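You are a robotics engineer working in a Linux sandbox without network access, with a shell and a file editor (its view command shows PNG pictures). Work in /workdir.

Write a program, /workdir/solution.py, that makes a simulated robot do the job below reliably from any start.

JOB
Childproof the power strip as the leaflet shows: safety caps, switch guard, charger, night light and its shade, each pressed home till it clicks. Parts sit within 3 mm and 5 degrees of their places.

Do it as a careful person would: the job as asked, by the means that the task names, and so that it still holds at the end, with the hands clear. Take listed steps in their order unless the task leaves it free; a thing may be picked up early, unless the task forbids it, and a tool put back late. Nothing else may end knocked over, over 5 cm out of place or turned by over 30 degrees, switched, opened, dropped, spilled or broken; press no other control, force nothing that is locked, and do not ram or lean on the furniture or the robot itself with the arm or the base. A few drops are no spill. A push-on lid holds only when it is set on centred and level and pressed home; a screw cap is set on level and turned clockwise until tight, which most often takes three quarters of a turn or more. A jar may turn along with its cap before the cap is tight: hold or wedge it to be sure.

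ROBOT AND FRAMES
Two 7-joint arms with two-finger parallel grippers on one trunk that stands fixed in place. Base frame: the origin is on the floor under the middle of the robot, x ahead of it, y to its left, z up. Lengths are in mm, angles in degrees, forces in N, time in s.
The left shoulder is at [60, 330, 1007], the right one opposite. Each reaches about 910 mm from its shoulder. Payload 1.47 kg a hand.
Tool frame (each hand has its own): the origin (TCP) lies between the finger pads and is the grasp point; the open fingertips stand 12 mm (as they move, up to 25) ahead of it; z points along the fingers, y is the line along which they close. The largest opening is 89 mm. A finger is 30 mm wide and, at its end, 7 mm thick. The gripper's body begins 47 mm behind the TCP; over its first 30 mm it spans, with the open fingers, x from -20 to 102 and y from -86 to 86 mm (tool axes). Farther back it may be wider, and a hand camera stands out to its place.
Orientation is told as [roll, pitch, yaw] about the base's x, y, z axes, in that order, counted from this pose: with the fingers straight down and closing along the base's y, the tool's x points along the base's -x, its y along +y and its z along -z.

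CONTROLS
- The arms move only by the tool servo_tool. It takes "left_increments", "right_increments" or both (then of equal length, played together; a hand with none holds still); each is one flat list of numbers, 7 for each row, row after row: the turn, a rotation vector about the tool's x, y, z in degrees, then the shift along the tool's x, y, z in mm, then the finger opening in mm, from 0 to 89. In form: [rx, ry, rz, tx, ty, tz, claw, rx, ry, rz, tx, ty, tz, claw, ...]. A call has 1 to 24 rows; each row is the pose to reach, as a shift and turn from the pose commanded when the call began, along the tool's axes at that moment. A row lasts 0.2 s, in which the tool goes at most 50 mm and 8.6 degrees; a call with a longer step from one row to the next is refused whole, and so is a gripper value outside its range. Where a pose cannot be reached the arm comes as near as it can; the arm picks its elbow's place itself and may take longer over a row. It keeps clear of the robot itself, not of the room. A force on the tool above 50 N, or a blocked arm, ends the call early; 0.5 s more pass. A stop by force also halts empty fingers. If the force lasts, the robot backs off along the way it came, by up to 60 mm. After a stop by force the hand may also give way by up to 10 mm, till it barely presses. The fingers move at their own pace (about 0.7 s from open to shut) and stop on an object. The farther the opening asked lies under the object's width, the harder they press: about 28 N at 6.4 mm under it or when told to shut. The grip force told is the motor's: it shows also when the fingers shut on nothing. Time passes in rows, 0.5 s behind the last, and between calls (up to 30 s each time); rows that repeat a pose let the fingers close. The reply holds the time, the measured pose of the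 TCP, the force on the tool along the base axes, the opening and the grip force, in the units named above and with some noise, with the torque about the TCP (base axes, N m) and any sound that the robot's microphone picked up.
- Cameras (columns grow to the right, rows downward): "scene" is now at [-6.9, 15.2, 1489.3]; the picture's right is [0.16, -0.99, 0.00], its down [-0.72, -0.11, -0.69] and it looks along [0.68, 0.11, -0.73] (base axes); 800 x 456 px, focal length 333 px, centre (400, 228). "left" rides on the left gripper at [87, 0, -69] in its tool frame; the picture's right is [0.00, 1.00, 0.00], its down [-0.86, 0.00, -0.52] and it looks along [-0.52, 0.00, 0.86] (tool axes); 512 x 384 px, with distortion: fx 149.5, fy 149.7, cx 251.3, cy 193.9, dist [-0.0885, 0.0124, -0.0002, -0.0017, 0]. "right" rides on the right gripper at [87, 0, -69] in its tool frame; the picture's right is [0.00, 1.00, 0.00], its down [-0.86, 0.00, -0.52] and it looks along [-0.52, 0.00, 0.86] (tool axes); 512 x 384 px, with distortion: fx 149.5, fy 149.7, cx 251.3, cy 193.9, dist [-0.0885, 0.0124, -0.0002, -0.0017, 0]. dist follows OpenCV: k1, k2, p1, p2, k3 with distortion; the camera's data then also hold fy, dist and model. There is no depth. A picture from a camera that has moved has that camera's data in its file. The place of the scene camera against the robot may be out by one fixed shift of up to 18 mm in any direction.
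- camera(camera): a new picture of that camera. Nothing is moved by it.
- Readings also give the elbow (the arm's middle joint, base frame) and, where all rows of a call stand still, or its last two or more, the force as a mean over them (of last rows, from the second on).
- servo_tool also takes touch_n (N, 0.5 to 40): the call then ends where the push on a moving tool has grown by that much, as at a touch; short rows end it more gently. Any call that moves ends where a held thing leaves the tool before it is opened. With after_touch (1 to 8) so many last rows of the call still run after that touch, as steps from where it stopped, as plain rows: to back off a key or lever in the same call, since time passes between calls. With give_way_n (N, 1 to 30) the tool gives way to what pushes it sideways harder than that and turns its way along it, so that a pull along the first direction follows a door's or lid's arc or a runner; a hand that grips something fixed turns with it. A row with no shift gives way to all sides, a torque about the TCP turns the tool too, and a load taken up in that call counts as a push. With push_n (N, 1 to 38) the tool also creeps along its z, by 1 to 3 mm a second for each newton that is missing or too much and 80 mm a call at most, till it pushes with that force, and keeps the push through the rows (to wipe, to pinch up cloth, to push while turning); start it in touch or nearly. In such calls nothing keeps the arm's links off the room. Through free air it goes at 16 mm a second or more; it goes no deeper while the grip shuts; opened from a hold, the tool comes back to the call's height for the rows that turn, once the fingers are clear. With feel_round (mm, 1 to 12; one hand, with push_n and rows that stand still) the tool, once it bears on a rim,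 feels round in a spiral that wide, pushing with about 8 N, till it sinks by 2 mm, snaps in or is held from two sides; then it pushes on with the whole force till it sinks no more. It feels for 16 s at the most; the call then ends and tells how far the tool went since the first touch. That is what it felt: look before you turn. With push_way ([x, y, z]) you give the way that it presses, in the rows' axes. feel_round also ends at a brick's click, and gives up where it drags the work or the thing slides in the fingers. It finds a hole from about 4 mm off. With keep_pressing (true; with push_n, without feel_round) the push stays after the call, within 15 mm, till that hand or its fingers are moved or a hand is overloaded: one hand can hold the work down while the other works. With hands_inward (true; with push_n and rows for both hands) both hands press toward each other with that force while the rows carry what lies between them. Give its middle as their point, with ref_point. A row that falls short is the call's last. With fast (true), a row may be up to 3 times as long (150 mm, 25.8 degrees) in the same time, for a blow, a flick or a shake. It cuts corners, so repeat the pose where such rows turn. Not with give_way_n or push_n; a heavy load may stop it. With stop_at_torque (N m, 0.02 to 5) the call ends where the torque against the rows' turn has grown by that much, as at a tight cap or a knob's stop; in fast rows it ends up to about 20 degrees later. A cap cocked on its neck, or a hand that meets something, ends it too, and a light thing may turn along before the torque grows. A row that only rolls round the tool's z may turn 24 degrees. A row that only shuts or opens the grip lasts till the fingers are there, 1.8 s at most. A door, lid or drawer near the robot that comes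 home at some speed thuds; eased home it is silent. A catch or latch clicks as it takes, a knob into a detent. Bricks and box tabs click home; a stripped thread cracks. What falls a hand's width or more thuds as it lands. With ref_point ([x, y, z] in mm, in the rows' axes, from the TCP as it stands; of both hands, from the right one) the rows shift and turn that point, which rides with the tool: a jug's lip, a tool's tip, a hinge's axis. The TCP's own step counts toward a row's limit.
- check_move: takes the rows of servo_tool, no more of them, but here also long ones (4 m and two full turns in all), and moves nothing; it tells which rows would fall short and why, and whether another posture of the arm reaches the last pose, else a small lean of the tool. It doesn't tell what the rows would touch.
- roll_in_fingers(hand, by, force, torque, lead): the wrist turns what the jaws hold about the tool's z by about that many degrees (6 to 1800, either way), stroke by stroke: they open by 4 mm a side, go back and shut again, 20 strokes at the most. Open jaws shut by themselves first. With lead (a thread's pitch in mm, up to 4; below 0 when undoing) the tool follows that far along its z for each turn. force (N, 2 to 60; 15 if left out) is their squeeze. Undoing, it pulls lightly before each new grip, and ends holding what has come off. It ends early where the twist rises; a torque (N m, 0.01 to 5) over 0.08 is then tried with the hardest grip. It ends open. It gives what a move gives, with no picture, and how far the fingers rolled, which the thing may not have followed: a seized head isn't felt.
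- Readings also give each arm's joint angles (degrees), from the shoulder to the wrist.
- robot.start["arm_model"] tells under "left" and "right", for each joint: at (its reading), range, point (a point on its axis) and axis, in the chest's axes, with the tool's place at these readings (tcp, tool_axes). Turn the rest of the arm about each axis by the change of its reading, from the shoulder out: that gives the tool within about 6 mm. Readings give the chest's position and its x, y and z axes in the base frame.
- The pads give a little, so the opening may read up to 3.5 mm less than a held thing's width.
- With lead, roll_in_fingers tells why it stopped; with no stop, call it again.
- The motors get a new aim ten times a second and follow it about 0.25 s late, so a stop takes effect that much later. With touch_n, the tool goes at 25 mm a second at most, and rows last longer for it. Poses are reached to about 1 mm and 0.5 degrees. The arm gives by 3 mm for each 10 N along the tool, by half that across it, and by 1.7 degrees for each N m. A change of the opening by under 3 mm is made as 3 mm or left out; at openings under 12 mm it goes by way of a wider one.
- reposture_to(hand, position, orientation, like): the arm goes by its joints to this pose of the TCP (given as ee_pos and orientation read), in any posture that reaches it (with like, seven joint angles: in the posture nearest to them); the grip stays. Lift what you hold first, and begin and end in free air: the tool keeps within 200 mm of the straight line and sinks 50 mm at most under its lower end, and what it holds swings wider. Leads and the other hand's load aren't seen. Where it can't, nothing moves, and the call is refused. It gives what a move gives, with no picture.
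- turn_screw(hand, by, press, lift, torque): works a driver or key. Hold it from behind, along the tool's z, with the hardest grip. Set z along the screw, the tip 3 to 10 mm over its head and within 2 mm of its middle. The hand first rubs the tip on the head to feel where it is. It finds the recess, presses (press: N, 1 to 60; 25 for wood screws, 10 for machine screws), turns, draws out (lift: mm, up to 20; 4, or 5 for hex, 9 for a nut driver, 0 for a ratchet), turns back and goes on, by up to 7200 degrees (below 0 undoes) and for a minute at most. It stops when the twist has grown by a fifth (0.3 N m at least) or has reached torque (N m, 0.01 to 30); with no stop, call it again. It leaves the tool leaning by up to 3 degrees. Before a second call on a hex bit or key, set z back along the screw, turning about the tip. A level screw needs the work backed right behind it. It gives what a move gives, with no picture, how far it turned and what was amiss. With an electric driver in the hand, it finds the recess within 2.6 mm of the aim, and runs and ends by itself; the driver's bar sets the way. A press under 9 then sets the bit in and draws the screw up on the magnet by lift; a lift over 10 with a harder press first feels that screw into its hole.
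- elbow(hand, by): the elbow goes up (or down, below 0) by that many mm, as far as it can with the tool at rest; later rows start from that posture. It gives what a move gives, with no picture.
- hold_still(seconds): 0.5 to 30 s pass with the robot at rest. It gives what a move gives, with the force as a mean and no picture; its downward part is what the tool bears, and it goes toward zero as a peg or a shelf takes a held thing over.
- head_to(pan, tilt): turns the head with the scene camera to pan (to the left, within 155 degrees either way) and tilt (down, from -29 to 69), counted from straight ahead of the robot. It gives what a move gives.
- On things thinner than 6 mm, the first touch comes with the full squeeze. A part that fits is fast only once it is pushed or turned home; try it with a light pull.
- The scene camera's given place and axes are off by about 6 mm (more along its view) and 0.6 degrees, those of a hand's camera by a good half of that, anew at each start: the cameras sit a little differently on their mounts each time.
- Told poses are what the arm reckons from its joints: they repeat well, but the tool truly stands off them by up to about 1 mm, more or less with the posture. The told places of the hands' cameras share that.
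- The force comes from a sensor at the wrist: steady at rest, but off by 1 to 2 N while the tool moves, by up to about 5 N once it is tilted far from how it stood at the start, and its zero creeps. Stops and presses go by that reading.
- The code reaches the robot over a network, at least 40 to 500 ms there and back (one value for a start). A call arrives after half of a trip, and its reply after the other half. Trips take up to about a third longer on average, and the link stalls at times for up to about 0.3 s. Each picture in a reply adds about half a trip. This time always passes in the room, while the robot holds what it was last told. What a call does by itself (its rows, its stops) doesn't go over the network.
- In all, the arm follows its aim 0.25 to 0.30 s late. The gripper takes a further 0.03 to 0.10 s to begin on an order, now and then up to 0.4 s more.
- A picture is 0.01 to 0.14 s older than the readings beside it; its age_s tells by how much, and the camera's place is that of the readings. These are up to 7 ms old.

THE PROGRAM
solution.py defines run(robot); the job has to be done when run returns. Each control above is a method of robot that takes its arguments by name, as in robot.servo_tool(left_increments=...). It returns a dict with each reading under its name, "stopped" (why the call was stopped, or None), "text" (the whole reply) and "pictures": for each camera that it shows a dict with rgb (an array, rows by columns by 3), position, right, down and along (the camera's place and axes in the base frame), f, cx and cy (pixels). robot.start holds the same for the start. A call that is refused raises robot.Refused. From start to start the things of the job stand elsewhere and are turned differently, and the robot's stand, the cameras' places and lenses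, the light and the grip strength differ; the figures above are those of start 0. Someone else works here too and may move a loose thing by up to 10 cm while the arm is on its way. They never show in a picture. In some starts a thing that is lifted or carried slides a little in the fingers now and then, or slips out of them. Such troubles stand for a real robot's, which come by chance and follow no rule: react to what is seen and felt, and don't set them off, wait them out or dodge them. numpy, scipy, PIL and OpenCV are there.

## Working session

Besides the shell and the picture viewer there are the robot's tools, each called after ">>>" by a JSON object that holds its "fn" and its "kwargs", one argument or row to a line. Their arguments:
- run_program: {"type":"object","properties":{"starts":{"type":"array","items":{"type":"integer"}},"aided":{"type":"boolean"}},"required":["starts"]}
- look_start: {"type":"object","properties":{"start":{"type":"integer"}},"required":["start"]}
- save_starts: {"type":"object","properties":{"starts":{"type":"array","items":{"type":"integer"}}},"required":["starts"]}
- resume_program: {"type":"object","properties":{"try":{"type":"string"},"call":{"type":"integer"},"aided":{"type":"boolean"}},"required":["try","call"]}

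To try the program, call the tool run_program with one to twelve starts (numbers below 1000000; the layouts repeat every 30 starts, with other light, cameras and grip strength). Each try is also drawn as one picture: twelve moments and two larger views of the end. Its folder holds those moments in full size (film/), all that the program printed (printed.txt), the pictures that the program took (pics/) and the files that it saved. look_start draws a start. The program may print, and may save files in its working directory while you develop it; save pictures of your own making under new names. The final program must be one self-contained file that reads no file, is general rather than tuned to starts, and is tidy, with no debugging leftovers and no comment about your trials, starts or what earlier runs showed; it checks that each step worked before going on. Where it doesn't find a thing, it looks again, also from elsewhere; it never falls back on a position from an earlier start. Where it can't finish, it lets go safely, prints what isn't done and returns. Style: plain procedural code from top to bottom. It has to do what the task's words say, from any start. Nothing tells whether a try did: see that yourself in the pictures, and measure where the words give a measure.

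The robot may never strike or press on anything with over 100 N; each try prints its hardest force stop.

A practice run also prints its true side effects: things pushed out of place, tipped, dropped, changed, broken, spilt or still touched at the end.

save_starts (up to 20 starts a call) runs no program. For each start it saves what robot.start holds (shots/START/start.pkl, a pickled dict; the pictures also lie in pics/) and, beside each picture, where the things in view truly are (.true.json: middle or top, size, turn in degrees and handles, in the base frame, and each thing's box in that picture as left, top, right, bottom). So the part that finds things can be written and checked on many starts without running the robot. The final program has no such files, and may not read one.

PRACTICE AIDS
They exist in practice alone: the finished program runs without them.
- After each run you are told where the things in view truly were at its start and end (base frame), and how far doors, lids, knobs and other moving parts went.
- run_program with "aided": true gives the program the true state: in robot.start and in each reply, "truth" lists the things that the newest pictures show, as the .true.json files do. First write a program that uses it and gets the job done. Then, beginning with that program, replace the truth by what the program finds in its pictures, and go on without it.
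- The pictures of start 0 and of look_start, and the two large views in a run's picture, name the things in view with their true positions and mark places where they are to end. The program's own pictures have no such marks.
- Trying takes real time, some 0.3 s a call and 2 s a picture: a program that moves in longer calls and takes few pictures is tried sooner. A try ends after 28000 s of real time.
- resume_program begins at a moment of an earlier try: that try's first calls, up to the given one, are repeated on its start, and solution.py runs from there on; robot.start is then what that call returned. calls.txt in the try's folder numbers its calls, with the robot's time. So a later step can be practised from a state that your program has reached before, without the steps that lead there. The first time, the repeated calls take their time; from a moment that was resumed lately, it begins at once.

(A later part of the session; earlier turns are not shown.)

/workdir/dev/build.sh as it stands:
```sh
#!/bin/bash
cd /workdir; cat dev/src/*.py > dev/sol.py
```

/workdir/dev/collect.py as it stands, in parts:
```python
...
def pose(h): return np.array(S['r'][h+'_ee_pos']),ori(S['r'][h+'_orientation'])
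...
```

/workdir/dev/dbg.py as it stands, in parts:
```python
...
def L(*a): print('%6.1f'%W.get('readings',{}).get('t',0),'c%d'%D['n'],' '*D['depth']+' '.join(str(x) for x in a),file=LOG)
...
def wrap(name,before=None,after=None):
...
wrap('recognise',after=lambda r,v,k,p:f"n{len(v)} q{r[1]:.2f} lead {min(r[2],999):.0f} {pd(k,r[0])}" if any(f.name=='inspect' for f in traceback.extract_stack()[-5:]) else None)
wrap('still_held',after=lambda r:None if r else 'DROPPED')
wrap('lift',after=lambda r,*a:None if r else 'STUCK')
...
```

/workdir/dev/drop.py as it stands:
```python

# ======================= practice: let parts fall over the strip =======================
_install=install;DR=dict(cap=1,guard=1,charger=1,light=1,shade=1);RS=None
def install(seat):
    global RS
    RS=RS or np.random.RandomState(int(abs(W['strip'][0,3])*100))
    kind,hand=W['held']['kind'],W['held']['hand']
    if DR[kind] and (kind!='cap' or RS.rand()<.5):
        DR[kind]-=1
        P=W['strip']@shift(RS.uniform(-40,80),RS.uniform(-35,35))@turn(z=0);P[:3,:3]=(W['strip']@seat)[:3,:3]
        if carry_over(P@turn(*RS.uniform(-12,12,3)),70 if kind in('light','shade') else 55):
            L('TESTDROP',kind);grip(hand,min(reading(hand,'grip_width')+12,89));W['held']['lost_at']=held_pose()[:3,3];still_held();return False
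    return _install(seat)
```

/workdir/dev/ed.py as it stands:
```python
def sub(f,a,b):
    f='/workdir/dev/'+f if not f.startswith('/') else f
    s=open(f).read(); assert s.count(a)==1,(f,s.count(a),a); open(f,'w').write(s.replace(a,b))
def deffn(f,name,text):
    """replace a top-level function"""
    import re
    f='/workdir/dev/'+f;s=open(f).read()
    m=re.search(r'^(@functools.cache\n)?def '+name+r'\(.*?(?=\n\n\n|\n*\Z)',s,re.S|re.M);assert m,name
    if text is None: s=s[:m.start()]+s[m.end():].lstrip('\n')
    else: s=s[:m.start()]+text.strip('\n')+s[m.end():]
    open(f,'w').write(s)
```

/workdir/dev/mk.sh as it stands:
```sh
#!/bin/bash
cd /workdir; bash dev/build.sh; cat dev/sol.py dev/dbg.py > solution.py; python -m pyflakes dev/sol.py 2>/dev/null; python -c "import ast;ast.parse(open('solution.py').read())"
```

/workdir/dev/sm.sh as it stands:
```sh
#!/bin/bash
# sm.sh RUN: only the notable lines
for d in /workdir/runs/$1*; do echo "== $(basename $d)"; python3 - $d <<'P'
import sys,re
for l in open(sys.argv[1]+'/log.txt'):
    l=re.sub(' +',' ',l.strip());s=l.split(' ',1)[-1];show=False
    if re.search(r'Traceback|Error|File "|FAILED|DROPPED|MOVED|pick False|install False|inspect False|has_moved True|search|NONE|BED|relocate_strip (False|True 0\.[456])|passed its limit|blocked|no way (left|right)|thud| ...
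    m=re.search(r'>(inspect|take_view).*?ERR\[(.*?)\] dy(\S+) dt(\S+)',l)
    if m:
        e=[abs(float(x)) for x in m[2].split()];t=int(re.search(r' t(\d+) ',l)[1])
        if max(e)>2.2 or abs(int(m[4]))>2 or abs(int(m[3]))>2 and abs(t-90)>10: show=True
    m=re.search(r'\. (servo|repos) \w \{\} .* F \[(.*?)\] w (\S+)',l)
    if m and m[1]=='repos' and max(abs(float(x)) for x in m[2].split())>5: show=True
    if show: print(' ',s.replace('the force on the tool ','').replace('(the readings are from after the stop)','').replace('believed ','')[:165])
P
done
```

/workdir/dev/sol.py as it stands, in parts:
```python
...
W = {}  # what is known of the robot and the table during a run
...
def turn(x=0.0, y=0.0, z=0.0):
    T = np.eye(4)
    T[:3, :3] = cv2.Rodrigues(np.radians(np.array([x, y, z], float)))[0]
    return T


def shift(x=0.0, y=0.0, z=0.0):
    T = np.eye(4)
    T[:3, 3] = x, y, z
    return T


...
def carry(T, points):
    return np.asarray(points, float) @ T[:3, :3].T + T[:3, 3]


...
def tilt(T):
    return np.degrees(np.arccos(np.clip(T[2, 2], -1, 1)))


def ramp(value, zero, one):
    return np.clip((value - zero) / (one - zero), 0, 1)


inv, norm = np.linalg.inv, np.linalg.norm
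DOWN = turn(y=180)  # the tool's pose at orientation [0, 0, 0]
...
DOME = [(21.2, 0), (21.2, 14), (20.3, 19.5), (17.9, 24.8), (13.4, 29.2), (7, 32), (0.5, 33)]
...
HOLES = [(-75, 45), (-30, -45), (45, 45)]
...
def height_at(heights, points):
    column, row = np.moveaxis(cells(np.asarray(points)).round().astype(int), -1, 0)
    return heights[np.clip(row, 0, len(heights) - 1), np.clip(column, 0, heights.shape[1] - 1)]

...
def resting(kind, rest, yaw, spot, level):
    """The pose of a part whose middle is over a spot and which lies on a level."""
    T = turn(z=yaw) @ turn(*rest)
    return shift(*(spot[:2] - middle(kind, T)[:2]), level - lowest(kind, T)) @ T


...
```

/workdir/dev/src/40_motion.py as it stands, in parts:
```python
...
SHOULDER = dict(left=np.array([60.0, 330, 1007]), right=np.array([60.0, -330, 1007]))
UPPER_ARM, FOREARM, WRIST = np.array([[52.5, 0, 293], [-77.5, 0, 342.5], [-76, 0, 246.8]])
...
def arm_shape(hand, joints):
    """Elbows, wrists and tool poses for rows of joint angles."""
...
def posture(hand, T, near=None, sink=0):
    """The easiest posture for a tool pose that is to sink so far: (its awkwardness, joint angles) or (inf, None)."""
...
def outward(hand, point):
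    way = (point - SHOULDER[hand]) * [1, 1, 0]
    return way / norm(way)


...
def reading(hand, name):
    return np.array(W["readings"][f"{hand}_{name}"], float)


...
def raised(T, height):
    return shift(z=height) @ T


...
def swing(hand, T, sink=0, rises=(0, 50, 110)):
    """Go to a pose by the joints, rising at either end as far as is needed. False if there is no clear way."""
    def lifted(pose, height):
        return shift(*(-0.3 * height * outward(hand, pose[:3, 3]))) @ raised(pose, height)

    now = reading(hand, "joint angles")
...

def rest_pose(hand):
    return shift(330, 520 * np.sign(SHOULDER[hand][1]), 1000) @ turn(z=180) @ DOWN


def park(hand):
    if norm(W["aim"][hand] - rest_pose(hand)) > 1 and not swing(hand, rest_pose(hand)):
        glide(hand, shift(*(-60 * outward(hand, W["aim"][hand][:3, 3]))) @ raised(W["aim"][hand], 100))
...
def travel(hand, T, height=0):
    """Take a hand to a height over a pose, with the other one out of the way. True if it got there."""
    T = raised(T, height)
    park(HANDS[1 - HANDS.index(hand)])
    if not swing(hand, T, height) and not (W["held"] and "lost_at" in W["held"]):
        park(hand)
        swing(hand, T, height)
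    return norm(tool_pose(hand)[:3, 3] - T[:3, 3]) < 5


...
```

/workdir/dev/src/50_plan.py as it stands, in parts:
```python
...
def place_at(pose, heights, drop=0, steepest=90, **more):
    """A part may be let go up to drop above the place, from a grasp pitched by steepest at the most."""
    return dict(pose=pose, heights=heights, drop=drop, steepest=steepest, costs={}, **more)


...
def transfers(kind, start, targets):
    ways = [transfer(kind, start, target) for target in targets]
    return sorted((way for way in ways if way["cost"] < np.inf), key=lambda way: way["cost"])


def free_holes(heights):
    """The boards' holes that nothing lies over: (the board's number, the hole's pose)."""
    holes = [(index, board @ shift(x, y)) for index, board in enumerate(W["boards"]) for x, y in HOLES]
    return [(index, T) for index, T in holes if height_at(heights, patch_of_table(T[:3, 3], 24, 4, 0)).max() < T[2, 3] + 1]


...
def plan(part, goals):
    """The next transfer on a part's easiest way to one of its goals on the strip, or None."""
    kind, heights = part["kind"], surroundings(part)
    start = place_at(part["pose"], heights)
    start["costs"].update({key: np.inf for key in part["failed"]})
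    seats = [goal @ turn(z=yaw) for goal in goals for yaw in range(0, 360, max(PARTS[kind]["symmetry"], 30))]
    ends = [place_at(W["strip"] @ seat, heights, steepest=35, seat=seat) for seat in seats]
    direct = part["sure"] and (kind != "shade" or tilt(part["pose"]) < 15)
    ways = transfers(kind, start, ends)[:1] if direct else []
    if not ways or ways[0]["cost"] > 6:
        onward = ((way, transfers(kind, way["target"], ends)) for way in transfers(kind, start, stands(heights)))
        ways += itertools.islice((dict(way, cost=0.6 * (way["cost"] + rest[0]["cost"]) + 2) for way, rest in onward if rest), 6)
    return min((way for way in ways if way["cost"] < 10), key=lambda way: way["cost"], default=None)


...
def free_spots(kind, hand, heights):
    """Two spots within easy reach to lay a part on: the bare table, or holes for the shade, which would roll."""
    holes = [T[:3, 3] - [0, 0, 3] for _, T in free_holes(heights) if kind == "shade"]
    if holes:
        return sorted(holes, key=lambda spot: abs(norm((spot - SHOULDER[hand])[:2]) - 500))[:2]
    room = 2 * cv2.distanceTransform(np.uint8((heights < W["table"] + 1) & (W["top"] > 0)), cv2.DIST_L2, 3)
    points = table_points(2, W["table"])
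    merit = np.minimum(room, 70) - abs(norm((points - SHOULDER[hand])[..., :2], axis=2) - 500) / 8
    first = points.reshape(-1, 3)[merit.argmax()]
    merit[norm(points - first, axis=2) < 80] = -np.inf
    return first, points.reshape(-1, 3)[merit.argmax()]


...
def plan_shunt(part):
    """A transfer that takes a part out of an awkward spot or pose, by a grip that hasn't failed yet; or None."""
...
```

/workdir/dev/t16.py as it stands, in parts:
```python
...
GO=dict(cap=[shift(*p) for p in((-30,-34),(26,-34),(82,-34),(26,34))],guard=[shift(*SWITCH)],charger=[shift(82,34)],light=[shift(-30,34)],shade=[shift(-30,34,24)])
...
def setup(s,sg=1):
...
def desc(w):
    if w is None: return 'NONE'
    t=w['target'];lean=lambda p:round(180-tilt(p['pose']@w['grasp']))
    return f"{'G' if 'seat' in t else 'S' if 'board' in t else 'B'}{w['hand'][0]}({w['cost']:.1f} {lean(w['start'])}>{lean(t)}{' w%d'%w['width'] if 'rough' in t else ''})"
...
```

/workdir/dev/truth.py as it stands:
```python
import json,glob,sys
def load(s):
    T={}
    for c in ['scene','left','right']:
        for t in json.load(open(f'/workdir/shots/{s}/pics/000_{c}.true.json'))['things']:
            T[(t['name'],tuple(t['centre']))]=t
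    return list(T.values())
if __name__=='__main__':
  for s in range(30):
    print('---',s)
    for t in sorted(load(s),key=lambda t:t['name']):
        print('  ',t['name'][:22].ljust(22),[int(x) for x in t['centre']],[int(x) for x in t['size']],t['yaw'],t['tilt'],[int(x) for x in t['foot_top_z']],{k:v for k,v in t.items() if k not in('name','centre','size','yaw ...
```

```bash
cd /workdir/dev; cat t36.py; cat t16.py | head -30
```

```text
from t16 import *
# righting of upside-down parts
for s in map(int,sys.argv[1:]):
  for k,rests in dict(guard=[(180,0)],shade=[(180,0),(135,0)],charger=[(180,0)],cap=[(180,0)],light=[(135,0)]).items():
    for rest in rests:
        setup(s);p=[p for p in W['parts'] if p['kind']==k][0];c=p['pose'][:3,3];t0=time.time()
        p['pose']=resting(k,rest,37*s,c,height_at(W['ground'],c));o=f'{s} {k}{rest[0]}'
        for it in range(5):
            w=plan(p,GO[k]) or plan_shunt(p);o+=' '+desc(w)
            if w is None: break
            p['pose']=w['target']['pose'];o+='t%d'%round(tilt(p['pose']))
            if 'seat' in w['target']: break
            if 'rough' in w['target'] and k!='shade':
                c=middle(k,p['pose']);P=min((resting(k,r,y,c,740) for r in PARTS[k]['rests'] for y in range(0,360,15)),key=lambda P:apart(k,P,p['pose']));p['pose']=P;o+='>%d'%round(tilt(P))
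        print(o,round(time.time()-t0),'s',flush=True)
from tv import *
from truth import load as tl
GO=dict(cap=[shift(*p) for p in((-30,-34),(26,-34),(82,-34),(26,34))],guard=[shift(*SWITCH)],charger=[shift(82,34)],light=[shift(-30,34)],shade=[shift(-30,34,24)])
def truepose(k,t,sg=1):
    tl_=t['tilt'];rest={0:(0,0),57:(0,57*sg),55:(-55,0),67:(67,0),46:(-46,0),48:(0,48*sg),135:(135*sg,0)}.get(tl_,(-tl_,0) if tl_<20 else (tl_*sg,0))
    T=turn(z=t['yaw'])@turn(*rest);return shift(*(t['centre']-carry(T,(0,0,CZ[k]))))@T
def setup(s,sg=1):
    T=tl(s);W.clear();W.update(table=740.,parts=[],boards=[],others={})
    for t in T:
        P=shift(*t['centre'][:2])@turn(z=t['yaw']);n=t['name'];k=n.split()[-1]
        if k=='strip':W['strip']=raised(P,786)
        elif k=='board':W['boards'].append(raised(P,766)@turn(z=90))
        elif k=='bin':W['others']['bin']=(BIN_ROOM,raised(P,815)@turn(z=90))
        elif k in PARTS:W['parts'].append(dict(kind=k,pose=truepose(k,t,sg),sure=True,failed=[],seat=None))
    W['others']['leaflet']=(LEAFLET,shift(935,W['strip'][1,3],740))
    W['ground']=relief();W['bulk']=widened(W['ground'],50);p=table_points(2,0);W['top']=np.uint8((p[...,0]>420)&(abs(p[...,1]-W['strip'][1,3])<600))
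def desc(w):
    if w is None: return 'NONE'
    t=w['target'];lean=lambda p:round(180-tilt(p['pose']@w['grasp']))
    return f"{'G' if 'seat' in t else 'S' if 'board' in t else 'B'}{w['hand'][0]}({w['cost']:.1f} {lean(w['start'])}>{lean(t)}{' w%d'%w['width'] if 'rough' in t else ''})"
if __name__=='__main__':
  for s in (range(30) if len(sys.argv)<2 else map(int,sys.argv[1:])):
    setup(s,1 if s%2 else -1);o=f"{s} b{len(W['boards'])}";t0=time.time()
    for k in GO:
        goals=list(GO[k])
        for p in [p for p in W['parts'] if p['kind']==k]:
            o+=f" |{k[:2]}{round(tilt(p['pose']))}"
            for it in range(4):
                w=plan(p,goals) or plan_shunt(p);o+=' '+desc(w)
                if w is None: break
```

```bash
cd /workdir/dev; python - <<'E'
from ed import *
deffn('src/50_plan.py','stands','''
def stands(heights, lean=0):
    """Places for an upright part over the free holes, or for the shade leaning on its rim."""
    tipped = shift(z=DOME[0][0] * np.sin(np.radians(lean))) @ turn(y=lean)
    return [place_at(T @ turn(z=yaw) @ tipped, heights, drop=5, board=index)
            for index, T in free_holes(heights[0]) for yaw in range(0, 360, 30)]
''')
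sub('src/50_plan.py','''    return min((way for way in ways if way["cost"] < 10), key=lambda way: way["cost"], default=None)
''','''    ways = [way for way in ways if way["cost"] < 10]
    for lean in (20, 35) if kind == "shade" and tilt(part["pose"]) > 50 else ():
        ways = ways or transfers(kind, start, stands(heights, lean))  # it falls onto its rim when let go
    return min(ways, key=lambda way: way["cost"], default=None)
''')
sub('src/50_plan.py','''    merit = np.minimum(room, 70) - abs(''','''    inland = 2 * cv2.distanceTransform(np.pad(W["top"], 1), cv2.DIST_L2, 3)[1:-1, 1:-1]
    merit = np.minimum(room, 70) + np.minimum(inland, 140) / 5 - abs(''')
sub('src/40_motion.py','''        return shift(*(-0.3 * height * outward(hand, pose[:3, 3]))) @ raised(pose, height)
''','''        stretch = ramp(norm((carry(pose, (0, 0, -WRIST[2])) - SHOULDER[hand])[:2]), 350, 480)
        return shift(*(-0.3 * stretch * height * outward(hand, pose[:3, 3]))) @ raised(pose, height)
''')
sub('dbg.py',"wrap('still_held'","""def hopinfo(h,T,j):
    if not W['held']: return
    p=(arm_shape(h,np.linspace(reading(h,'joint angles'),j,25))[2]@inv(W['held']['grasp']))[:,:3,3];e=height_at(2*cv2.distanceTransform(np.pad(W['top'],1),cv2.DIST_L2,3)[1:-1,1:-1],p)
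    L('carry edge %d (%d %d) zmax %d len %d turn %d'%(e.min(),e[0],e[-1],p[:,2].max(),norm(np.diff(p,axis=0),axis=1).sum(),abs(j-reading(h,'joint angles')).max()))
_hop=hop
def hop(*a): hopinfo(*a);return _hop(*a)
wrap('still_held'""")
E
bash mk.sh; cat > t48.py <<'E'
from t16 import *
for s in map(int,sys.argv[1:]):
    o=f'{s}'
    for tl_ in (60,90,112,135,150,163,180):
      for where in (0,1):
        setup(s);k='shade';p=[p for p in W['parts'] if p['kind']==k][0];W['parts']=[p];t0=time.time()
        c=(W['boards'][0]@shift(*HOLES[s%3]))[:3,3]-[0,0,4] if where else carry(W['strip'],(20,0,0))
        p['pose']=resting(k,(tl_,0),37*s+tl_,c,c[2])
        w=plan(p,GO[k]) or plan_shunt(p);o+=f' {tl_}'+desc(w)+('t%d'%round(tilt(w['target']['pose'])) if w else '')
    print(o,flush=True)
E
python t48.py 1 6 & python t48.py 11 20; wait
```

```text
1 60Sl(6.9 15>45)t0 60Sr(6.8 15>45)t0 90Bl(-1.0 0>0 w42)t90 90Br(-0.8 0>0 w42)t90 112Bl(0.1 15>0 w42)t97 112Br(0.2 15>0 w42)t97 135Bl(0.5 30>15 w42)t90 135Bl(0.0 30>15 w42)t90 150Bl(0.7 30>30 w42)t90 150Bl(0.4 30>30 w42)t90 163Bl(1.8 45>30 w42)t88 163Bl(2.4 30>30 w42)t103 180Bl(4.3 15>60 w42)t105 180Bl(4.3 15>60 w42)t105
11 60Sr(6.8 0>60)t0 60Sl(6.2 15>45)t0 90Bl(-1.0 0>0 w42)t90 90Sl(7.4 30>60)t0 112Sl(7.8 67>45)t0 112Sl(8.5 52>60)t0 135Bl(0.4 30>15 w42)t90 135Bl(-0.1 30>15 w42)t90 150Bl(0.4 30>30 w42)t90 150Bl(0.6 30>30 w42)t90 163Bl(1.8 30>45 w42)t89 163Bl(1.6 30>45 w42)t88 180Bl(3.4 15>60 w42)t105 180Bl(3.5 15>60 w42)t105
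20 60Sl(7.2 0>60)t0 60Sr(7.1 0>60)t0 90Br(-0.9 0>0 w42)t90 90Br(-0.9 0>0 w42)t90 112Br(0.2 0>15 w42)t97 112Br(0.2 0>15 w42)t97 135Br(1.7 0>45 w42)t90 135Br(0.2 15>30 w42)t90 150Br(3.2 0>60 w42)t90 150Br(0.9 30>30 w42)t91 163Bl(4.7 30>45 w42)t89 163Br(2.4 30>45 w42)t88 180Br(5.1 15>45 w42)t120 180Br(4.2 15>60 w42)t105
6 60Sl(5.0 45>15)t0 60Sr(5.4 45>15)t0 90Sr(6.6 60>30)t0 90Sr(6.5 60>30)t0 112Sr(8.1 67>45)t0 112Sr(8.4 67>45)t0 135Bl(0.4 30>15 w42)t90 135Br(-0.0 30>15 w42)t90 150Bl(0.6 30>30 w42)t90 150Br(0.4 30>30 w42)t90 163Br(1.9 30>45 w42)t89 163Br(1.8 30>45 w42)t88 180Bl(3.8 15>60 w42)t105 180Bl(3.8 15>60 w42)t105
```

```bash
cd /workdir/dev; sed -i 's/np.sin(np.radians(lean))) @ turn(y=lean)/np.sin(np.radians(lean))) @ turn(x=lean)/' src/50_plan.py; bash mk.sh; python t48.py 1 6 & python t48.py 11 20; wait
```

```text
1 60Sl(6.9 15>45)t0 60Sr(6.8 15>45)t0 90Sl(4.8 15>55)t20 90Sr(4.8 30>40)t20 112Sl(5.6 52>40)t20 112Sr(6.3 37>55)t20 135Sl(6.4 60>55)t20 135Sl(6.7 60>55)t20 150Sl(7.9 60>70)t20 150Sl(6.0 60>55)t35 163Bl(1.8 45>30 w42)t88 163Bl(2.4 30>30 w42)t103 180Bl(4.3 15>60 w42)t105 180Bl(4.3 15>60 w42)t105
11 60Sr(6.8 0>60)t0 60Sl(6.2 15>45)t0 90Sl(4.7 30>40)t20 90Sl(7.4 30>60)t0 112Sl(7.8 67>45)t0 112Sl(8.5 52>60)t0 135Sl(6.5 60>55)t20 135Sl(6.5 60>55)t20 150Sl(7.9 60>70)t20 150Sl(5.9 60>55)t35 163Bl(1.8 30>45 w42)t89 163Bl(1.6 30>45 w42)t88 180Bl(3.4 15>60 w42)t105 180Bl(3.5 15>60 w42)t105
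20 60Sl(7.2 0>60)t0 60Sr(7.1 0>60)t0 90Sl(5.8 15>55)t20 90Sr(6.2 0>70)t20 112Sl(7.2 22>70)t20 112Br(0.2 0>15 w42)t97 135Sl(7.4 60>55)t20 135Br(0.2 15>30 w42)t90 150Sl(6.2 60>55)t35 150Sl(6.8 60>55)t35 163Bl(4.7 30>45 w42)t89 163Br(2.4 30>45 w42)t88 180Br(5.1 15>45 w42)t120 180Br(4.2 15>60 w42)t105
6 60Sl(5.0 45>15)t0 60Sr(5.4 45>15)t0 90Sr(6.6 60>30)t0 90Sr(6.5 60>30)t0 112Sr(8.1 67>45)t0 112Sr(8.4 67>45)t0 135Sr(6.5 60>55)t20 135Sr(6.5 60>55)t20 150Sr(8.0 60>70)t20 150Sr(5.9 60>55)t35 163Br(1.9 30>45 w42)t89 163Br(1.8 30>45 w42)t88 180Bl(3.8 15>60 w42)t105 180Bl(3.8 15>60 w42)t105
```

```bash
cd /workdir/dev; bash sm.sh 025 | grep -v "take_view\|plan NONE\|BED\|DROPPED\|search" | awk '/== /{n=0} {n++; if(n<16) print}' | cut -c1-150; cat drop.py >> ../solution.py
```

```text
== 025_start121
  c225 >inspect True guard@[636.4 97.4 800.5] y102 t165 ERR[ 0.4 1.4 -2.5] dy6 dt10 q0.60 sure True views 2
  c320 >swing no way right [689.1 130.4 872.3]
  c321 >swing no way right [689.1 130.4 872.3]
  c321 >travel FAILED right [689.1 130.4 817.3] at [ 329.7 -520.4 1000. ]
  c442 >inspect True shade@[678.6 128.6 807.6] y7 t90 ERR[-1.4 -0.4 0.6] dy-0 dt-10 q0.76 sure True views 2
  c491 >swing no way left [618.7 412.1 858.6]
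  c491 >travel FAILED left [618.7 412.1 808.6] at [634.5 396.3 851.5]
  c499 >inspect True shade@[621.4 412.3 777.2] y92 t154 ERR[ 0.4 0.3 -0.8] dy-0 dt-3 q0.76 sure True views 2
  c518 >inspect True shade@[619.6 412.2 775.9] y47 t172 ERR[-0.4 0.2 -1.1] dy-0 dt-5 q0.84 sure True views 2
  c561 >inspect True shade@[614. 413.4 780.5] y-90 t137 ERR[-3. 1.4 2.5] dy0 dt-15 q0.83 sure True views 2
  c623 >inspect True shade@[613.8 413.8 780.4] y-88 t137 ERR[-3.2 0.8 2.4] dy0 dt-15 q0.94 sure True views 2
  c706 >inspect True shade@[615.7 411.9 778.9] y-58 t133 ERR[-2.3 -0.1 0.9] dy0 dt-9 q0.76 sure True views 2
== 025_start130
  c59 >inspect True cap@[576.9 11.3 798.6] y-158 t57 ERR[-1.1 0.3 0.6] dy3 dt-0 q0.75 sure True views 2
  c230 >swing no way left [528. 293.9 854.2]
  c275 >inspect True charger@[554. 30.6 817.6] y-91 t180 ERR[ -0. -12.4 6.6] dy91 dt106 q0.32 sure True views 4
  c444 >relocate_strip True 0.68 strip [585.3 33.8 786.4] y179.9 true [586.0, 35.0] 180.0
== 025_start135
  c86 >inspect True cap@[493.4 285.8 761.1] y24 t0 ERR[ 0.4 -0.2 0.1] dy-0 dt-4 q0.75 sure True views 2
  c228 >inspect True guard@[569. 14.7 796.6] y32 t0 ERR[ 2. -0.3 -5.4] dy0 dt-32 q0.59 sure True views 2
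  c251 >install False
  c387 >inspect True light@[558.1 42.7 812.4] y-162 t31 ERR[ 0.1 -0.3 -0.6] dy-5 dt2 q0.58 sure True views 3
  c425 >inspect False shade@[635.5 76.8 802.9] y0 t0 ERR[ 30.5 -139.2 45.9] dy0 dt-180 q0.94 sure True views 2
  c457 >inspect True shade@[606.4 216.3 754.3] y179 t177 ERR[ 1.4 0.3 -2.7] dy0 dt-3 q0.89 sure True views 2
  c477 >inspect True shade@[560.4 382.8 776.7] y-57 t161 ERR[ 0.4 0.8 -1.3] dy-0 dt-10 q0.79 sure True views 2
  c498 >inspect True shade@[556.7 382.6 780.1] y-74 t135 ERR[-1.3 0.6 2.1] dy-0 dt-14 q0.78 sure True views 2
  c518 >inspect True shade@[555.8 381.9 778.6] y-79 t111 ERR[-1.2 -0.1 -0.4] dy0 dt-12 q0.71 sure True views 2
== 025_start147
  c222 >inspect False guard@[648.7 -21.8 795.4] y0 t0 ERR[ -26.3 -111.8 40.4] dy-84 dt-90 q0.93 sure True views 2
  c265 >inspect False guard@[ 755.7 -646.7 749.1] y69 t0 ERR[ 80.7 -736.7 -5.9] dy-15 dt-90 q0.34 sure False views 2
  c552 >inspect True shade@[639.8 -12.9 810.6] y-15 t60 ERR[-0.2 0.1 2.6] dy0 dt-21 q0.72 sure True views 3
== 025_start36
  c186 >inspect True guard@[621.3 91. 806.5] y21 t5 ERR[ 0.3 -0. 0.5] dy0 dt5 q0.92 sure True views 2
  c420 >inspect True shade@[576.7 332.9 776.2] y6 t167 ERR[ 0.7 -0.1 -1.8] dy0 dt3 q0.85 sure True views 2
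  c489 >inspect True shade@[573. 334. 779.4] y-86 t137 ERR[-2. 0. 1.4] dy-0 dt-7 q0.87 sure True views 2
  c509 >inspect True shade@[575.6 334.3 777. ] y-107 t159 ERR[-0.4 -0.7 -1. ] dy-0 dt-3 q0.88 sure True views 2
  c531 >inspect True shade@[571.3 334.3 779.5] y-91 t137 ERR[-4.7 -0.7 1.5] dy-0 dt-25 q0.76 sure True views 2
  c552 >inspect True shade@[575.2 335.6 777.4] y-136 t151 ERR[-0.8 -0.4 -0.6] dy0 dt-14 q0.84 sure True views 2
  c593 >inspect True shade@[574. 335.3 778. ] y-96 t135 ERR[ 0. 0.3 -1. ] dy-0 dt3 q0.81 sure True views 2
  c613 >inspect True shade@[573.2 334.4 778.6] y-90 t137 ERR[-0.8 0.4 0.6] dy-0 dt-3 q0.91 sure True views 2
  c634 >inspect True shade@[573.1 335.1 779.4] y-92 t138 ERR[-1.9 0.1 1.4] dy-0 dt-7 q0.89 sure True views 2
  c676 >inspect True shade@[571.9 334. 780.2] y-82 t135 ERR[-4.1 -1. 2.2] dy-0 dt-24 q0.74 sure True views 2
== 025_start44
  c395 >inspect True shade@[598.3 -22.2 811.3] y-72 t25 ERR[-0.7 0.8 1.3] dy-0 dt-4 q0.86 sure True views 2
== 025_start47
  c169 >swing no way right [689.5 75.3 868.4]
  c170 >swing no way right [689.5 75.3 868.4]
  c170 >travel FAILED right [689.5 75.3 813.4] at [ 330.3 -520.6 1000.3]
  c186 >install False
  c266 >inspect True charger@[709.1 168.7 760.2] y106 t90 ERR[ -1.9 9.7 -10.8] dy93 dt-90 q0.40 sure False views 4
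  c321 >swing no way left [700.8 99.2 870.4]
  c321 >swing no way left [700.8 99.2 870.4]
  c321 >travel FAILED left [700.8 99.2 825.4] at [532.6 502.9 869.6]
  c322 . servo l {} [532.4, 503.4, 869.9] [-37.0, 38.9, -160.8] F [-0.7 -0.4 0.2] w 28.0 thud
  c323 >install False
  c326 >inspect False charger@[552. 533.8 770.5] y0 t0 ERR[526. 83.8 751.5] dy-140 dt-90 q0.70 sure True views 2
  c355 >inspect False charger@[ 708.9 -633. 775.9] y134 t102 ERR[ 682.9 -1083. 756.9] dy-6 dt12 q0.70 sure None views 0
  c433 >inspect False charger@[ 812.6 -661.8 760. ] y139 t90 ERR[ 786.6 -1111.8 741. ] dy-1 dt0 q0.33 sure None views 0
  c509 >inspect False charger@[ 707.9 -634.7 760. ] y60 t90 ERR[ 681.9 -1084.7 741. ] dy-80 dt0 q0.59 sure None views 0
== 025_start99
  c223 >inspect True guard@[571.8 81.5 801.1] y9 t21 ERR[-0.2 -0.5 1.1] dy-0 dt-4 q0.96 sure True views 2
  c255 >inspect True charger@[ 673.5 -122.8 775.7] y-78 t4 ERR[ 2.5 0.2 -1.3] dy-0 dt4 q0.49 sure True views 2
  c292 >inspect False charger@[603.9 204.6 759.3] y-127 t163 ERR[ 6.9 61.6 -54.7] dy-109 dt73 q0.76 sure False views 1
  c339 . repos l {} [524.4, 497.0, 872.5] [0.0, 0.0, -171.0] F [-0.3 0. 0.6] w 0.0 thud stopped (left hand): the held thing left the tool
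  c339 >swing no way left [534.1 507.4 823.8]
  c339 >swing no way left [534.1 507.4 823.8]
  c339 >travel FAILED left [534.1 507.4 773.8] at [524.4 497. 872.5]
  c484 >relocate_strip True 0.59 strip [579.7 98.5 786.4] y162.7 true [579.0, 98.0] 163.0
```

>>> {"fn": "run_program", "kwargs": {
  "starts": [36,121,47,124,128,142],
  "aided": true
}}

```text
start 36: the program ran to its end; ended at 958 s after 614 calls; force stops 0; side effects: none; picture: runs/026_start36/film.png
truly, at the start (base frame, mm): power strip middle [602.0, 55.0, 767.0], turned -160.0 degrees; outlet safety cap middle [577.0, 334.0, 761.0], turned -83.0 degrees; outlet safety cap middle [466.0, 215.0, 752.0], turned 87.0 degrees; outlet safety cap middle [549.0, -156.0, 761.0], turned -90.0 degrees; outlet safety cap middle [602.0, -242.0, 761.0], turned -173.0 degrees; switch guard middle [717.0, -238.0, 775.0], turned -73.0 degrees; wall charger middle [669.0, -146.0, 777.0], turned -79.0 degrees; plug-in night light middle [558.0, 446.0, 761.0], turned 95.0 degrees; night light shade middle [742.0, 248.0, 782.0], turned -87.0 degrees; left plug parts board middle [655.0, 293.0, 753.0], turned -87.0 degrees
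truly, at the end (base frame, mm): power strip middle [601.0, 53.0, 767.0], turned -159.0 degrees; outlet safety cap middle [512.0, 56.0, 782.0], turned -159.0 degrees; outlet safety cap middle [617.0, 95.0, 782.0], turned -159.0 degrees; outlet safety cap middle [589.0, 12.0, 782.0], turned -159.0 degrees; outlet safety cap middle [565.0, 75.0, 782.0], turned -159.0 degrees; switch guard middle [680.0, 83.0, 795.0], turned 21.0 degrees; wall charger middle [536.0, -8.0, 797.0], turned -159.0 degrees; plug-in night light middle [641.0, 32.0, 796.0], turned -159.0 degrees; night light shade middle [641.0, 32.0, 827.0], turned -16.0 degrees
calls 614 pics 103 cpu 95 fitted 8

start 121: the program ran to its end; ended at 892 s after 565 calls; force stops 0; side effects: none; picture: runs/026_start121/film.png
truly, at the start (base frame, mm): power strip middle [686.0, 132.0, 767.0], turned -175.0 degrees; outlet safety cap middle [694.0, 492.0, 752.0], turned -104.0 degrees; outlet safety cap middle [534.0, 306.0, 753.0], turned -92.0 degrees; outlet safety cap middle [579.0, -85.0, 761.0], turned -94.0 degrees; outlet safety cap middle [555.0, -10.0, 752.0], turned 41.0 degrees; switch guard middle [741.0, -178.0, 775.0], turned -77.0 degrees; wall charger middle [699.0, -83.0, 777.0], turned -83.0 degrees; plug-in night light middle [788.0, 497.0, 761.0], turned -80.0 degrees; night light shade middle [779.0, 315.0, 782.0], turned -90.0 degrees; right plug parts board middle [655.0, -129.0, 753.0], turned -89.0 degrees
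truly, at the end (base frame, mm): power strip middle [686.0, 132.0, 767.0], turned -175.0 degrees; outlet safety cap middle [713.0, 168.0, 782.0], turned -175.0 degrees; outlet safety cap middle [657.0, 163.0, 782.0], turned -175.0 degrees; outlet safety cap middle [601.0, 159.0, 782.0], turned -175.0 degrees; outlet safety cap middle [663.0, 96.0, 781.0], turned -175.0 degrees; switch guard middle [771.0, 139.0, 795.0], turned 5.0 degrees; wall charger middle [607.0, 91.0, 797.0], turned -175.0 degrees; plug-in night light middle [719.0, 101.0, 795.0], turned -175.0 degrees; night light shade middle [719.0, 101.0, 827.0], turned -123.0 degrees
calls 565 pics 102 cpu 95 fitted 8

start 47: the program ran to its end; ended at 874 s after 470 calls; force stops 0; side effects: none; picture: runs/026_start47/film.png
truly, at the start (base frame, mm): power strip middle [624.0, 72.0, 767.0], turned -5.0 degrees; outlet safety cap middle [553.0, 349.0, 761.0], turned -92.0 degrees; outlet safety cap middle [588.0, 255.0, 761.0], turned -3.0 degrees; outlet safety cap middle [548.0, -300.0, 752.0], turned 47.0 degrees; outlet safety cap middle [476.0, -170.0, 752.0], turned 154.0 degrees; switch guard middle [707.0, -242.0, 775.0], turned -87.0 degrees; wall charger middle [683.0, -142.0, 777.0], turned -93.0 degrees; plug-in night light middle [672.0, 336.0, 775.0], turned -99.0 degrees; night light shade middle [701.0, 237.0, 782.0], turned -96.0 degrees; left plug parts board middle [623.0, 296.0, 753.0], turned -96.0 degrees; right plug parts board middle [632.0, -179.0, 753.0], turned -99.0 degrees
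truly, at the end (base frame, mm): power strip middle [624.0, 72.0, 767.0], turned -5.0 degrees; outlet safety cap middle [653.0, 103.0, 782.0], turned -5.0 degrees; outlet safety cap middle [591.0, 41.0, 782.0], turned -5.0 degrees; outlet safety cap middle [703.0, 30.0, 782.0], turned -5.0 degrees; outlet safety cap middle [647.0, 35.0, 782.0], turned -5.0 degrees; switch guard middle [539.0, 79.0, 795.0], turned -5.0 degrees; wall charger middle [709.0, 98.0, 797.0], turned -5.0 degrees; plug-in night light middle [597.0, 108.0, 795.0], turned -5.0 degrees; night light shade middle [597.0, 108.0, 827.0], turned -83.0 degrees; left plug parts board middle [623.0, 296.0, 753.0], turned -96.0 degrees
calls 470 pics 88 cpu 80 fitted 8

start 124: the program ran to its end; ended at 658 s after 423 calls; force stops 0; side effects: none; picture: runs/026_start124/film.png
truly, at the start (base frame, mm): power strip middle [681.0, 117.0, 767.0], turned -158.0 degrees; outlet safety cap middle [696.0, 474.0, 753.0], turned 100.0 degrees; outlet safety cap middle [710.0, 314.0, 761.0], turned 5.0 degrees; outlet safety cap middle [661.0, -75.0, 761.0], turned -104.0 degrees; outlet safety cap middle [692.0, -171.0, 761.0], turned 173.0 degrees; switch guard middle [805.0, -193.0, 775.0], turned -87.0 degrees; wall charger middle [780.0, -93.0, 777.0], turned -93.0 degrees; plug-in night light middle [781.0, 407.0, 775.0], turned -91.0 degrees; night light shade middle [825.0, 314.0, 782.0], turned -88.0 degrees; left plug parts board middle [738.0, 361.0, 753.0], turned -88.0 degrees
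truly, at the end (base frame, mm): power strip middle [681.0, 117.0, 767.0], turned -158.0 degrees; outlet safety cap middle [669.0, 76.0, 782.0], turned -158.0 degrees; outlet safety cap middle [644.0, 139.0, 782.0], turned -158.0 degrees; outlet safety cap middle [696.0, 159.0, 782.0], turned -158.0 degrees; outlet safety cap middle [592.0, 118.0, 782.0], turned -158.0 degrees; switch guard middle [760.0, 148.0, 795.0], turned 22.0 degrees; wall charger middle [617.0, 55.0, 797.0], turned -158.0 degrees; plug-in night light middle [721.0, 96.0, 796.0], turned -158.0 degrees; night light shade middle [721.0, 96.0, 827.0], turned 152.0 degrees
calls 423 pics 79 cpu 53 fitted 8

start 128: the program crashed; ended at 155 s after 73 calls; force stops 0; side effects: none; picture: runs/026_start128/film.png
truly, at the start (base frame, mm): power strip middle [660.0, 70.0, 767.0], turned -90.0 degrees; outlet safety cap middle [535.0, 371.0, 761.0], turned -89.0 degrees; outlet safety cap middle [576.0, 278.0, 761.0], turned 0.0 degrees; outlet safety cap middle [485.0, -253.0, 752.0], turned 111.0 degrees; outlet safety cap middle [611.0, -222.0, 761.0], turned -176.0 degrees; switch guard middle [726.0, -223.0, 775.0], turned -76.0 degrees; wall charger middle [683.0, -130.0, 777.0], turned -82.0 degrees; plug-in night light middle [620.0, 474.0, 762.0], turned 68.0 degrees; night light shade middle [690.0, 268.0, 782.0], turned -93.0 degrees; left plug parts board middle [608.0, 322.0, 753.0], turned -93.0 degrees
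truly, at the end (base frame, mm): power strip middle [660.0, 70.0, 767.0], turned -90.0 degrees; outlet safety cap middle [674.0, 42.0, 798.0], turned -85.0 degrees; outlet safety cap middle [576.0, 278.0, 761.0], turned 0.0 degrees; outlet safety cap middle [485.0, -253.0, 752.0], turned 111.0 degrees; outlet safety cap middle [611.0, -222.0, 761.0], turned -176.0 degrees; switch guard middle [726.0, -223.0, 775.0], turned -76.0 degrees; wall charger middle [683.0, -130.0, 777.0], turned -82.0 degrees; plug-in night light middle [620.0, 474.0, 762.0], turned 68.0 degrees; night light shade middle [690.0, 268.0, 782.0], turned -93.0 degrees; right plug parts board middle [640.0, -176.0, 753.0], turned -88.0 degrees; power strip leaflet middle [934.0, -22.0, 873.0], turned -93.0 degrees; left plug parts board middle [608.0, 322.0, 753.0], turned -93.0 degrees
calls 73 pics 24 cpu 26 fitted 0
Traceback (most recent call last):
  File "solution.py", line 1726, in run
    try: _run(Proxy(robot))
         ~~~~^^^^^^^^^^^^^^
  File "solution.py", line 1631, in run
    if not do_step(kind, goals):
           ~~~~~~~^^^^^^^^^^^^^
  File "solution.py", line 1615, in do_step
    advance(kind, vacant(kind, goals))
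    ~~~~~~~^^^^^^^^^^^^^^^^^^^^^^^^^^^
  File "solution.py", line 1602, in advance
    install(way["target"]["seat"])
    ~~~~~~~^^^^^^^^^^^^^^^^^^^^^^^
  File "solution.py", line 1742, in install
    return _install(seat)
  File "solution.py", line 1678, in g
    if before: L(name,before(*a,**k))
                      ~~~~~~^^^^^^^^
  File "solution.py", line 1722, in <lambda>
    wrap('put_down',lambda *a:'');wrap('finish',lambda *a:'FINISH');wrap('install',lambda t:(D.update(part=W['held']['part']),t[:3,3])[1],lambda r,*a:D['part']['seat'] is not None);wrap('press_on_top',lambda *a:'',lambda r,*a:round(r,1))
                                                                                                           ~~~~~~~~~^^^^^^^^
TypeError: 'NoneType' object is not subscriptable

start 142: the program ran to its end; ended at 1013 s after 596 calls; force stops 0; side effects: none; picture: runs/026_start142/film.png
truly, at the start (base frame, mm): power strip middle [634.0, 119.0, 767.0], turned -44.0 degrees; outlet safety cap middle [497.0, 488.0, 753.0], turned 57.0 degrees; outlet safety cap middle [600.0, 325.0, 761.0], turned 3.0 degrees; outlet safety cap middle [468.0, -160.0, 752.0], turned 168.0 degrees; outlet safety cap middle [571.0, -243.0, 752.0], turned -38.0 degrees; switch guard middle [715.0, -180.0, 775.0], turned -78.0 degrees; wall charger middle [675.0, -85.0, 777.0], turned -84.0 degrees; plug-in night light middle [645.0, 497.0, 761.0], turned -40.0 degrees; night light shade middle [715.0, 320.0, 782.0], turned -90.0 degrees; left plug parts board middle [630.0, 370.0, 753.0], turned -90.0 degrees; right plug parts board middle [630.0, -130.0, 753.0], turned -90.0 degrees
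truly, at the end (base frame, mm): power strip middle [634.0, 119.0, 767.0], turned -44.0 degrees; outlet safety cap middle [629.0, 76.0, 782.0], turned -44.0 degrees; outlet safety cap middle [589.0, 115.0, 782.0], turned -44.0 degrees; outlet safety cap middle [676.0, 125.0, 782.0], turned -44.0 degrees; outlet safety cap middle [669.0, 37.0, 782.0], turned -44.0 degrees; switch guard middle [573.0, 178.0, 795.0], turned 136.0 degrees; wall charger middle [717.0, 86.0, 797.0], turned -44.0 degrees; plug-in night light middle [636.0, 164.0, 795.0], turned -44.0 degrees; night light shade middle [636.0, 164.0, 827.0], turned 109.0 degrees; left plug parts board middle [630.0, 370.0, 753.0], turned -90.0 degrees
calls 596 pics 111 cpu 88 fitted 8
```

```bash
cd /workdir/dev; sed -i 's/^    return _install(seat)/    return W["held"] and _install(seat)/' drop.py; grep -h "carry edge" ../runs/026*/log.txt | sed 's/.*carry edge //; s/[()]//g' | awk '{print $1,$2,$3,$5,$7,$9}' > /tmp/c.txt; python - <<'E'
import numpy as np
a=np.loadtxt('/tmp/c.txt');print(len(a));print('edge',np.percentile(a[:,0],[0,5,10,25,50]),'zmax',np.percentile(a[:,3],[10,50,90,100]),'len',np.percentile(a[:,4],[10,50,90,100]),'turn',np.percentile(a[:,5],[10,50,90,100]))
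print(a[a[:,0]<np.minimum(a[:,1],a[:,2])-20].astype(int))
E
bash sm.sh 026 | grep -v "take_view\|plan NONE\|BED\|DROPPED\|search\|inspect True" | cut -c1-150
```

```text
106
edge [  0.   0.  30.  84. 108.] zmax [ 831.  865.  971. 1035.] len [156. 264. 561. 847.] turn [ 29.5  81.  143.  197. ]
[[ 87 148 114 865 260  95]
 [ 84 148 106 934 347 116]]
== 026_start121
== 026_start124
  c46 >swing no way right [680.4 150.7 867.9]
  c47 >swing no way right [680.4 150.7 867.9]
  c47 >travel FAILED right [680.4 150.7 812.9] at [ 329.9 -520. 999.7]
  c216 >swing no way right [638.7 88.3 883.3]
  c217 >swing no way right [638.7 88.3 883.3]
  c217 >travel FAILED right [638.7 88.3 828.3] at [ 329.6 -520.3 999.8]
  c300 >swing no way left [722.9 96.9 856.7]
  c300 >travel FAILED left [722.9 96.9 811.7] at [715.9 249. 882.5]
  c302 >install False
== 026_start128
  c71 >swing no way left [654.7 30.2 868.1]
  c73 Traceback (most recent call last):
  "solution.py", line 1726, in run
  "solution.py", line 1631, in run
  "solution.py", line 1615, in do_step
  "solution.py", line 1602, in advance
  "solution.py", line 1742, in install
  "solution.py", line 1678, in g
  "solution.py", line 1722, in <lambda>
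  *a:'');wrap('finish',lambda *a:'FINISH');wrap('install',lambda t:(D.update(part=W['held']['part']),t[:3,3])[1],lambda r,*a:D['part']['seat'] is not 
  'NoneType' object is not subscriptable
== 026_start142
  c248 >install False
  c510 >inspect False shade@[649.9 95.2 802.9] y0 t0 ERR[-16.1 -47.8 -15.1] dy0 dt-74 q0.94 sure True views 2
== 026_start36
  c571 >swing no way right [ 597.5 -249.4 844.6]
== 026_start47
  c183 >swing no way right [685.7 102.4 868.8]
  c184 >swing no way right [685.7 102.4 868.8]
  c184 >travel FAILED right [685.7 102.4 813.8] at [ 330.6 -519.4 999.9]
  c265 >swing no way left [541.5 560.3 846.6]
  c265 >swing no way left [541.5 560.3 846.6]
  c265 >travel FAILED left [541.5 560.3 796.6] at [621. -12.5 913.4]
  c348 >swing no way left [595.8 108.7 879.6]
```

```bash
cd /workdir/dev; python - <<'E'
from ed import *
deffn('src/40_motion.py','rest_pose','''
def rest_pose(hand):
    """Beside the table for an empty hand, and over it for one that holds a part."""
    x, y, z = (560, 330, 940) if W["held"] and W["held"]["hand"] == hand else (330, 520, 1000)
    return shift(x, y * np.sign(SHOULDER[hand][1]), z) @ turn(z=180) @ DOWN
''')
sub('src/40_motion.py','''    if not swing(hand, T, height) and not (W["held"] and "lost_at" in W["held"]):
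''','''    arrived = swing(hand, T, height)
    if not (arrived or "lost_at" in (W["held"] or {})) and posture(hand, T, sink=height)[0] < np.inf:
''')
E
bash mk.sh
```

```text
(no output)
```

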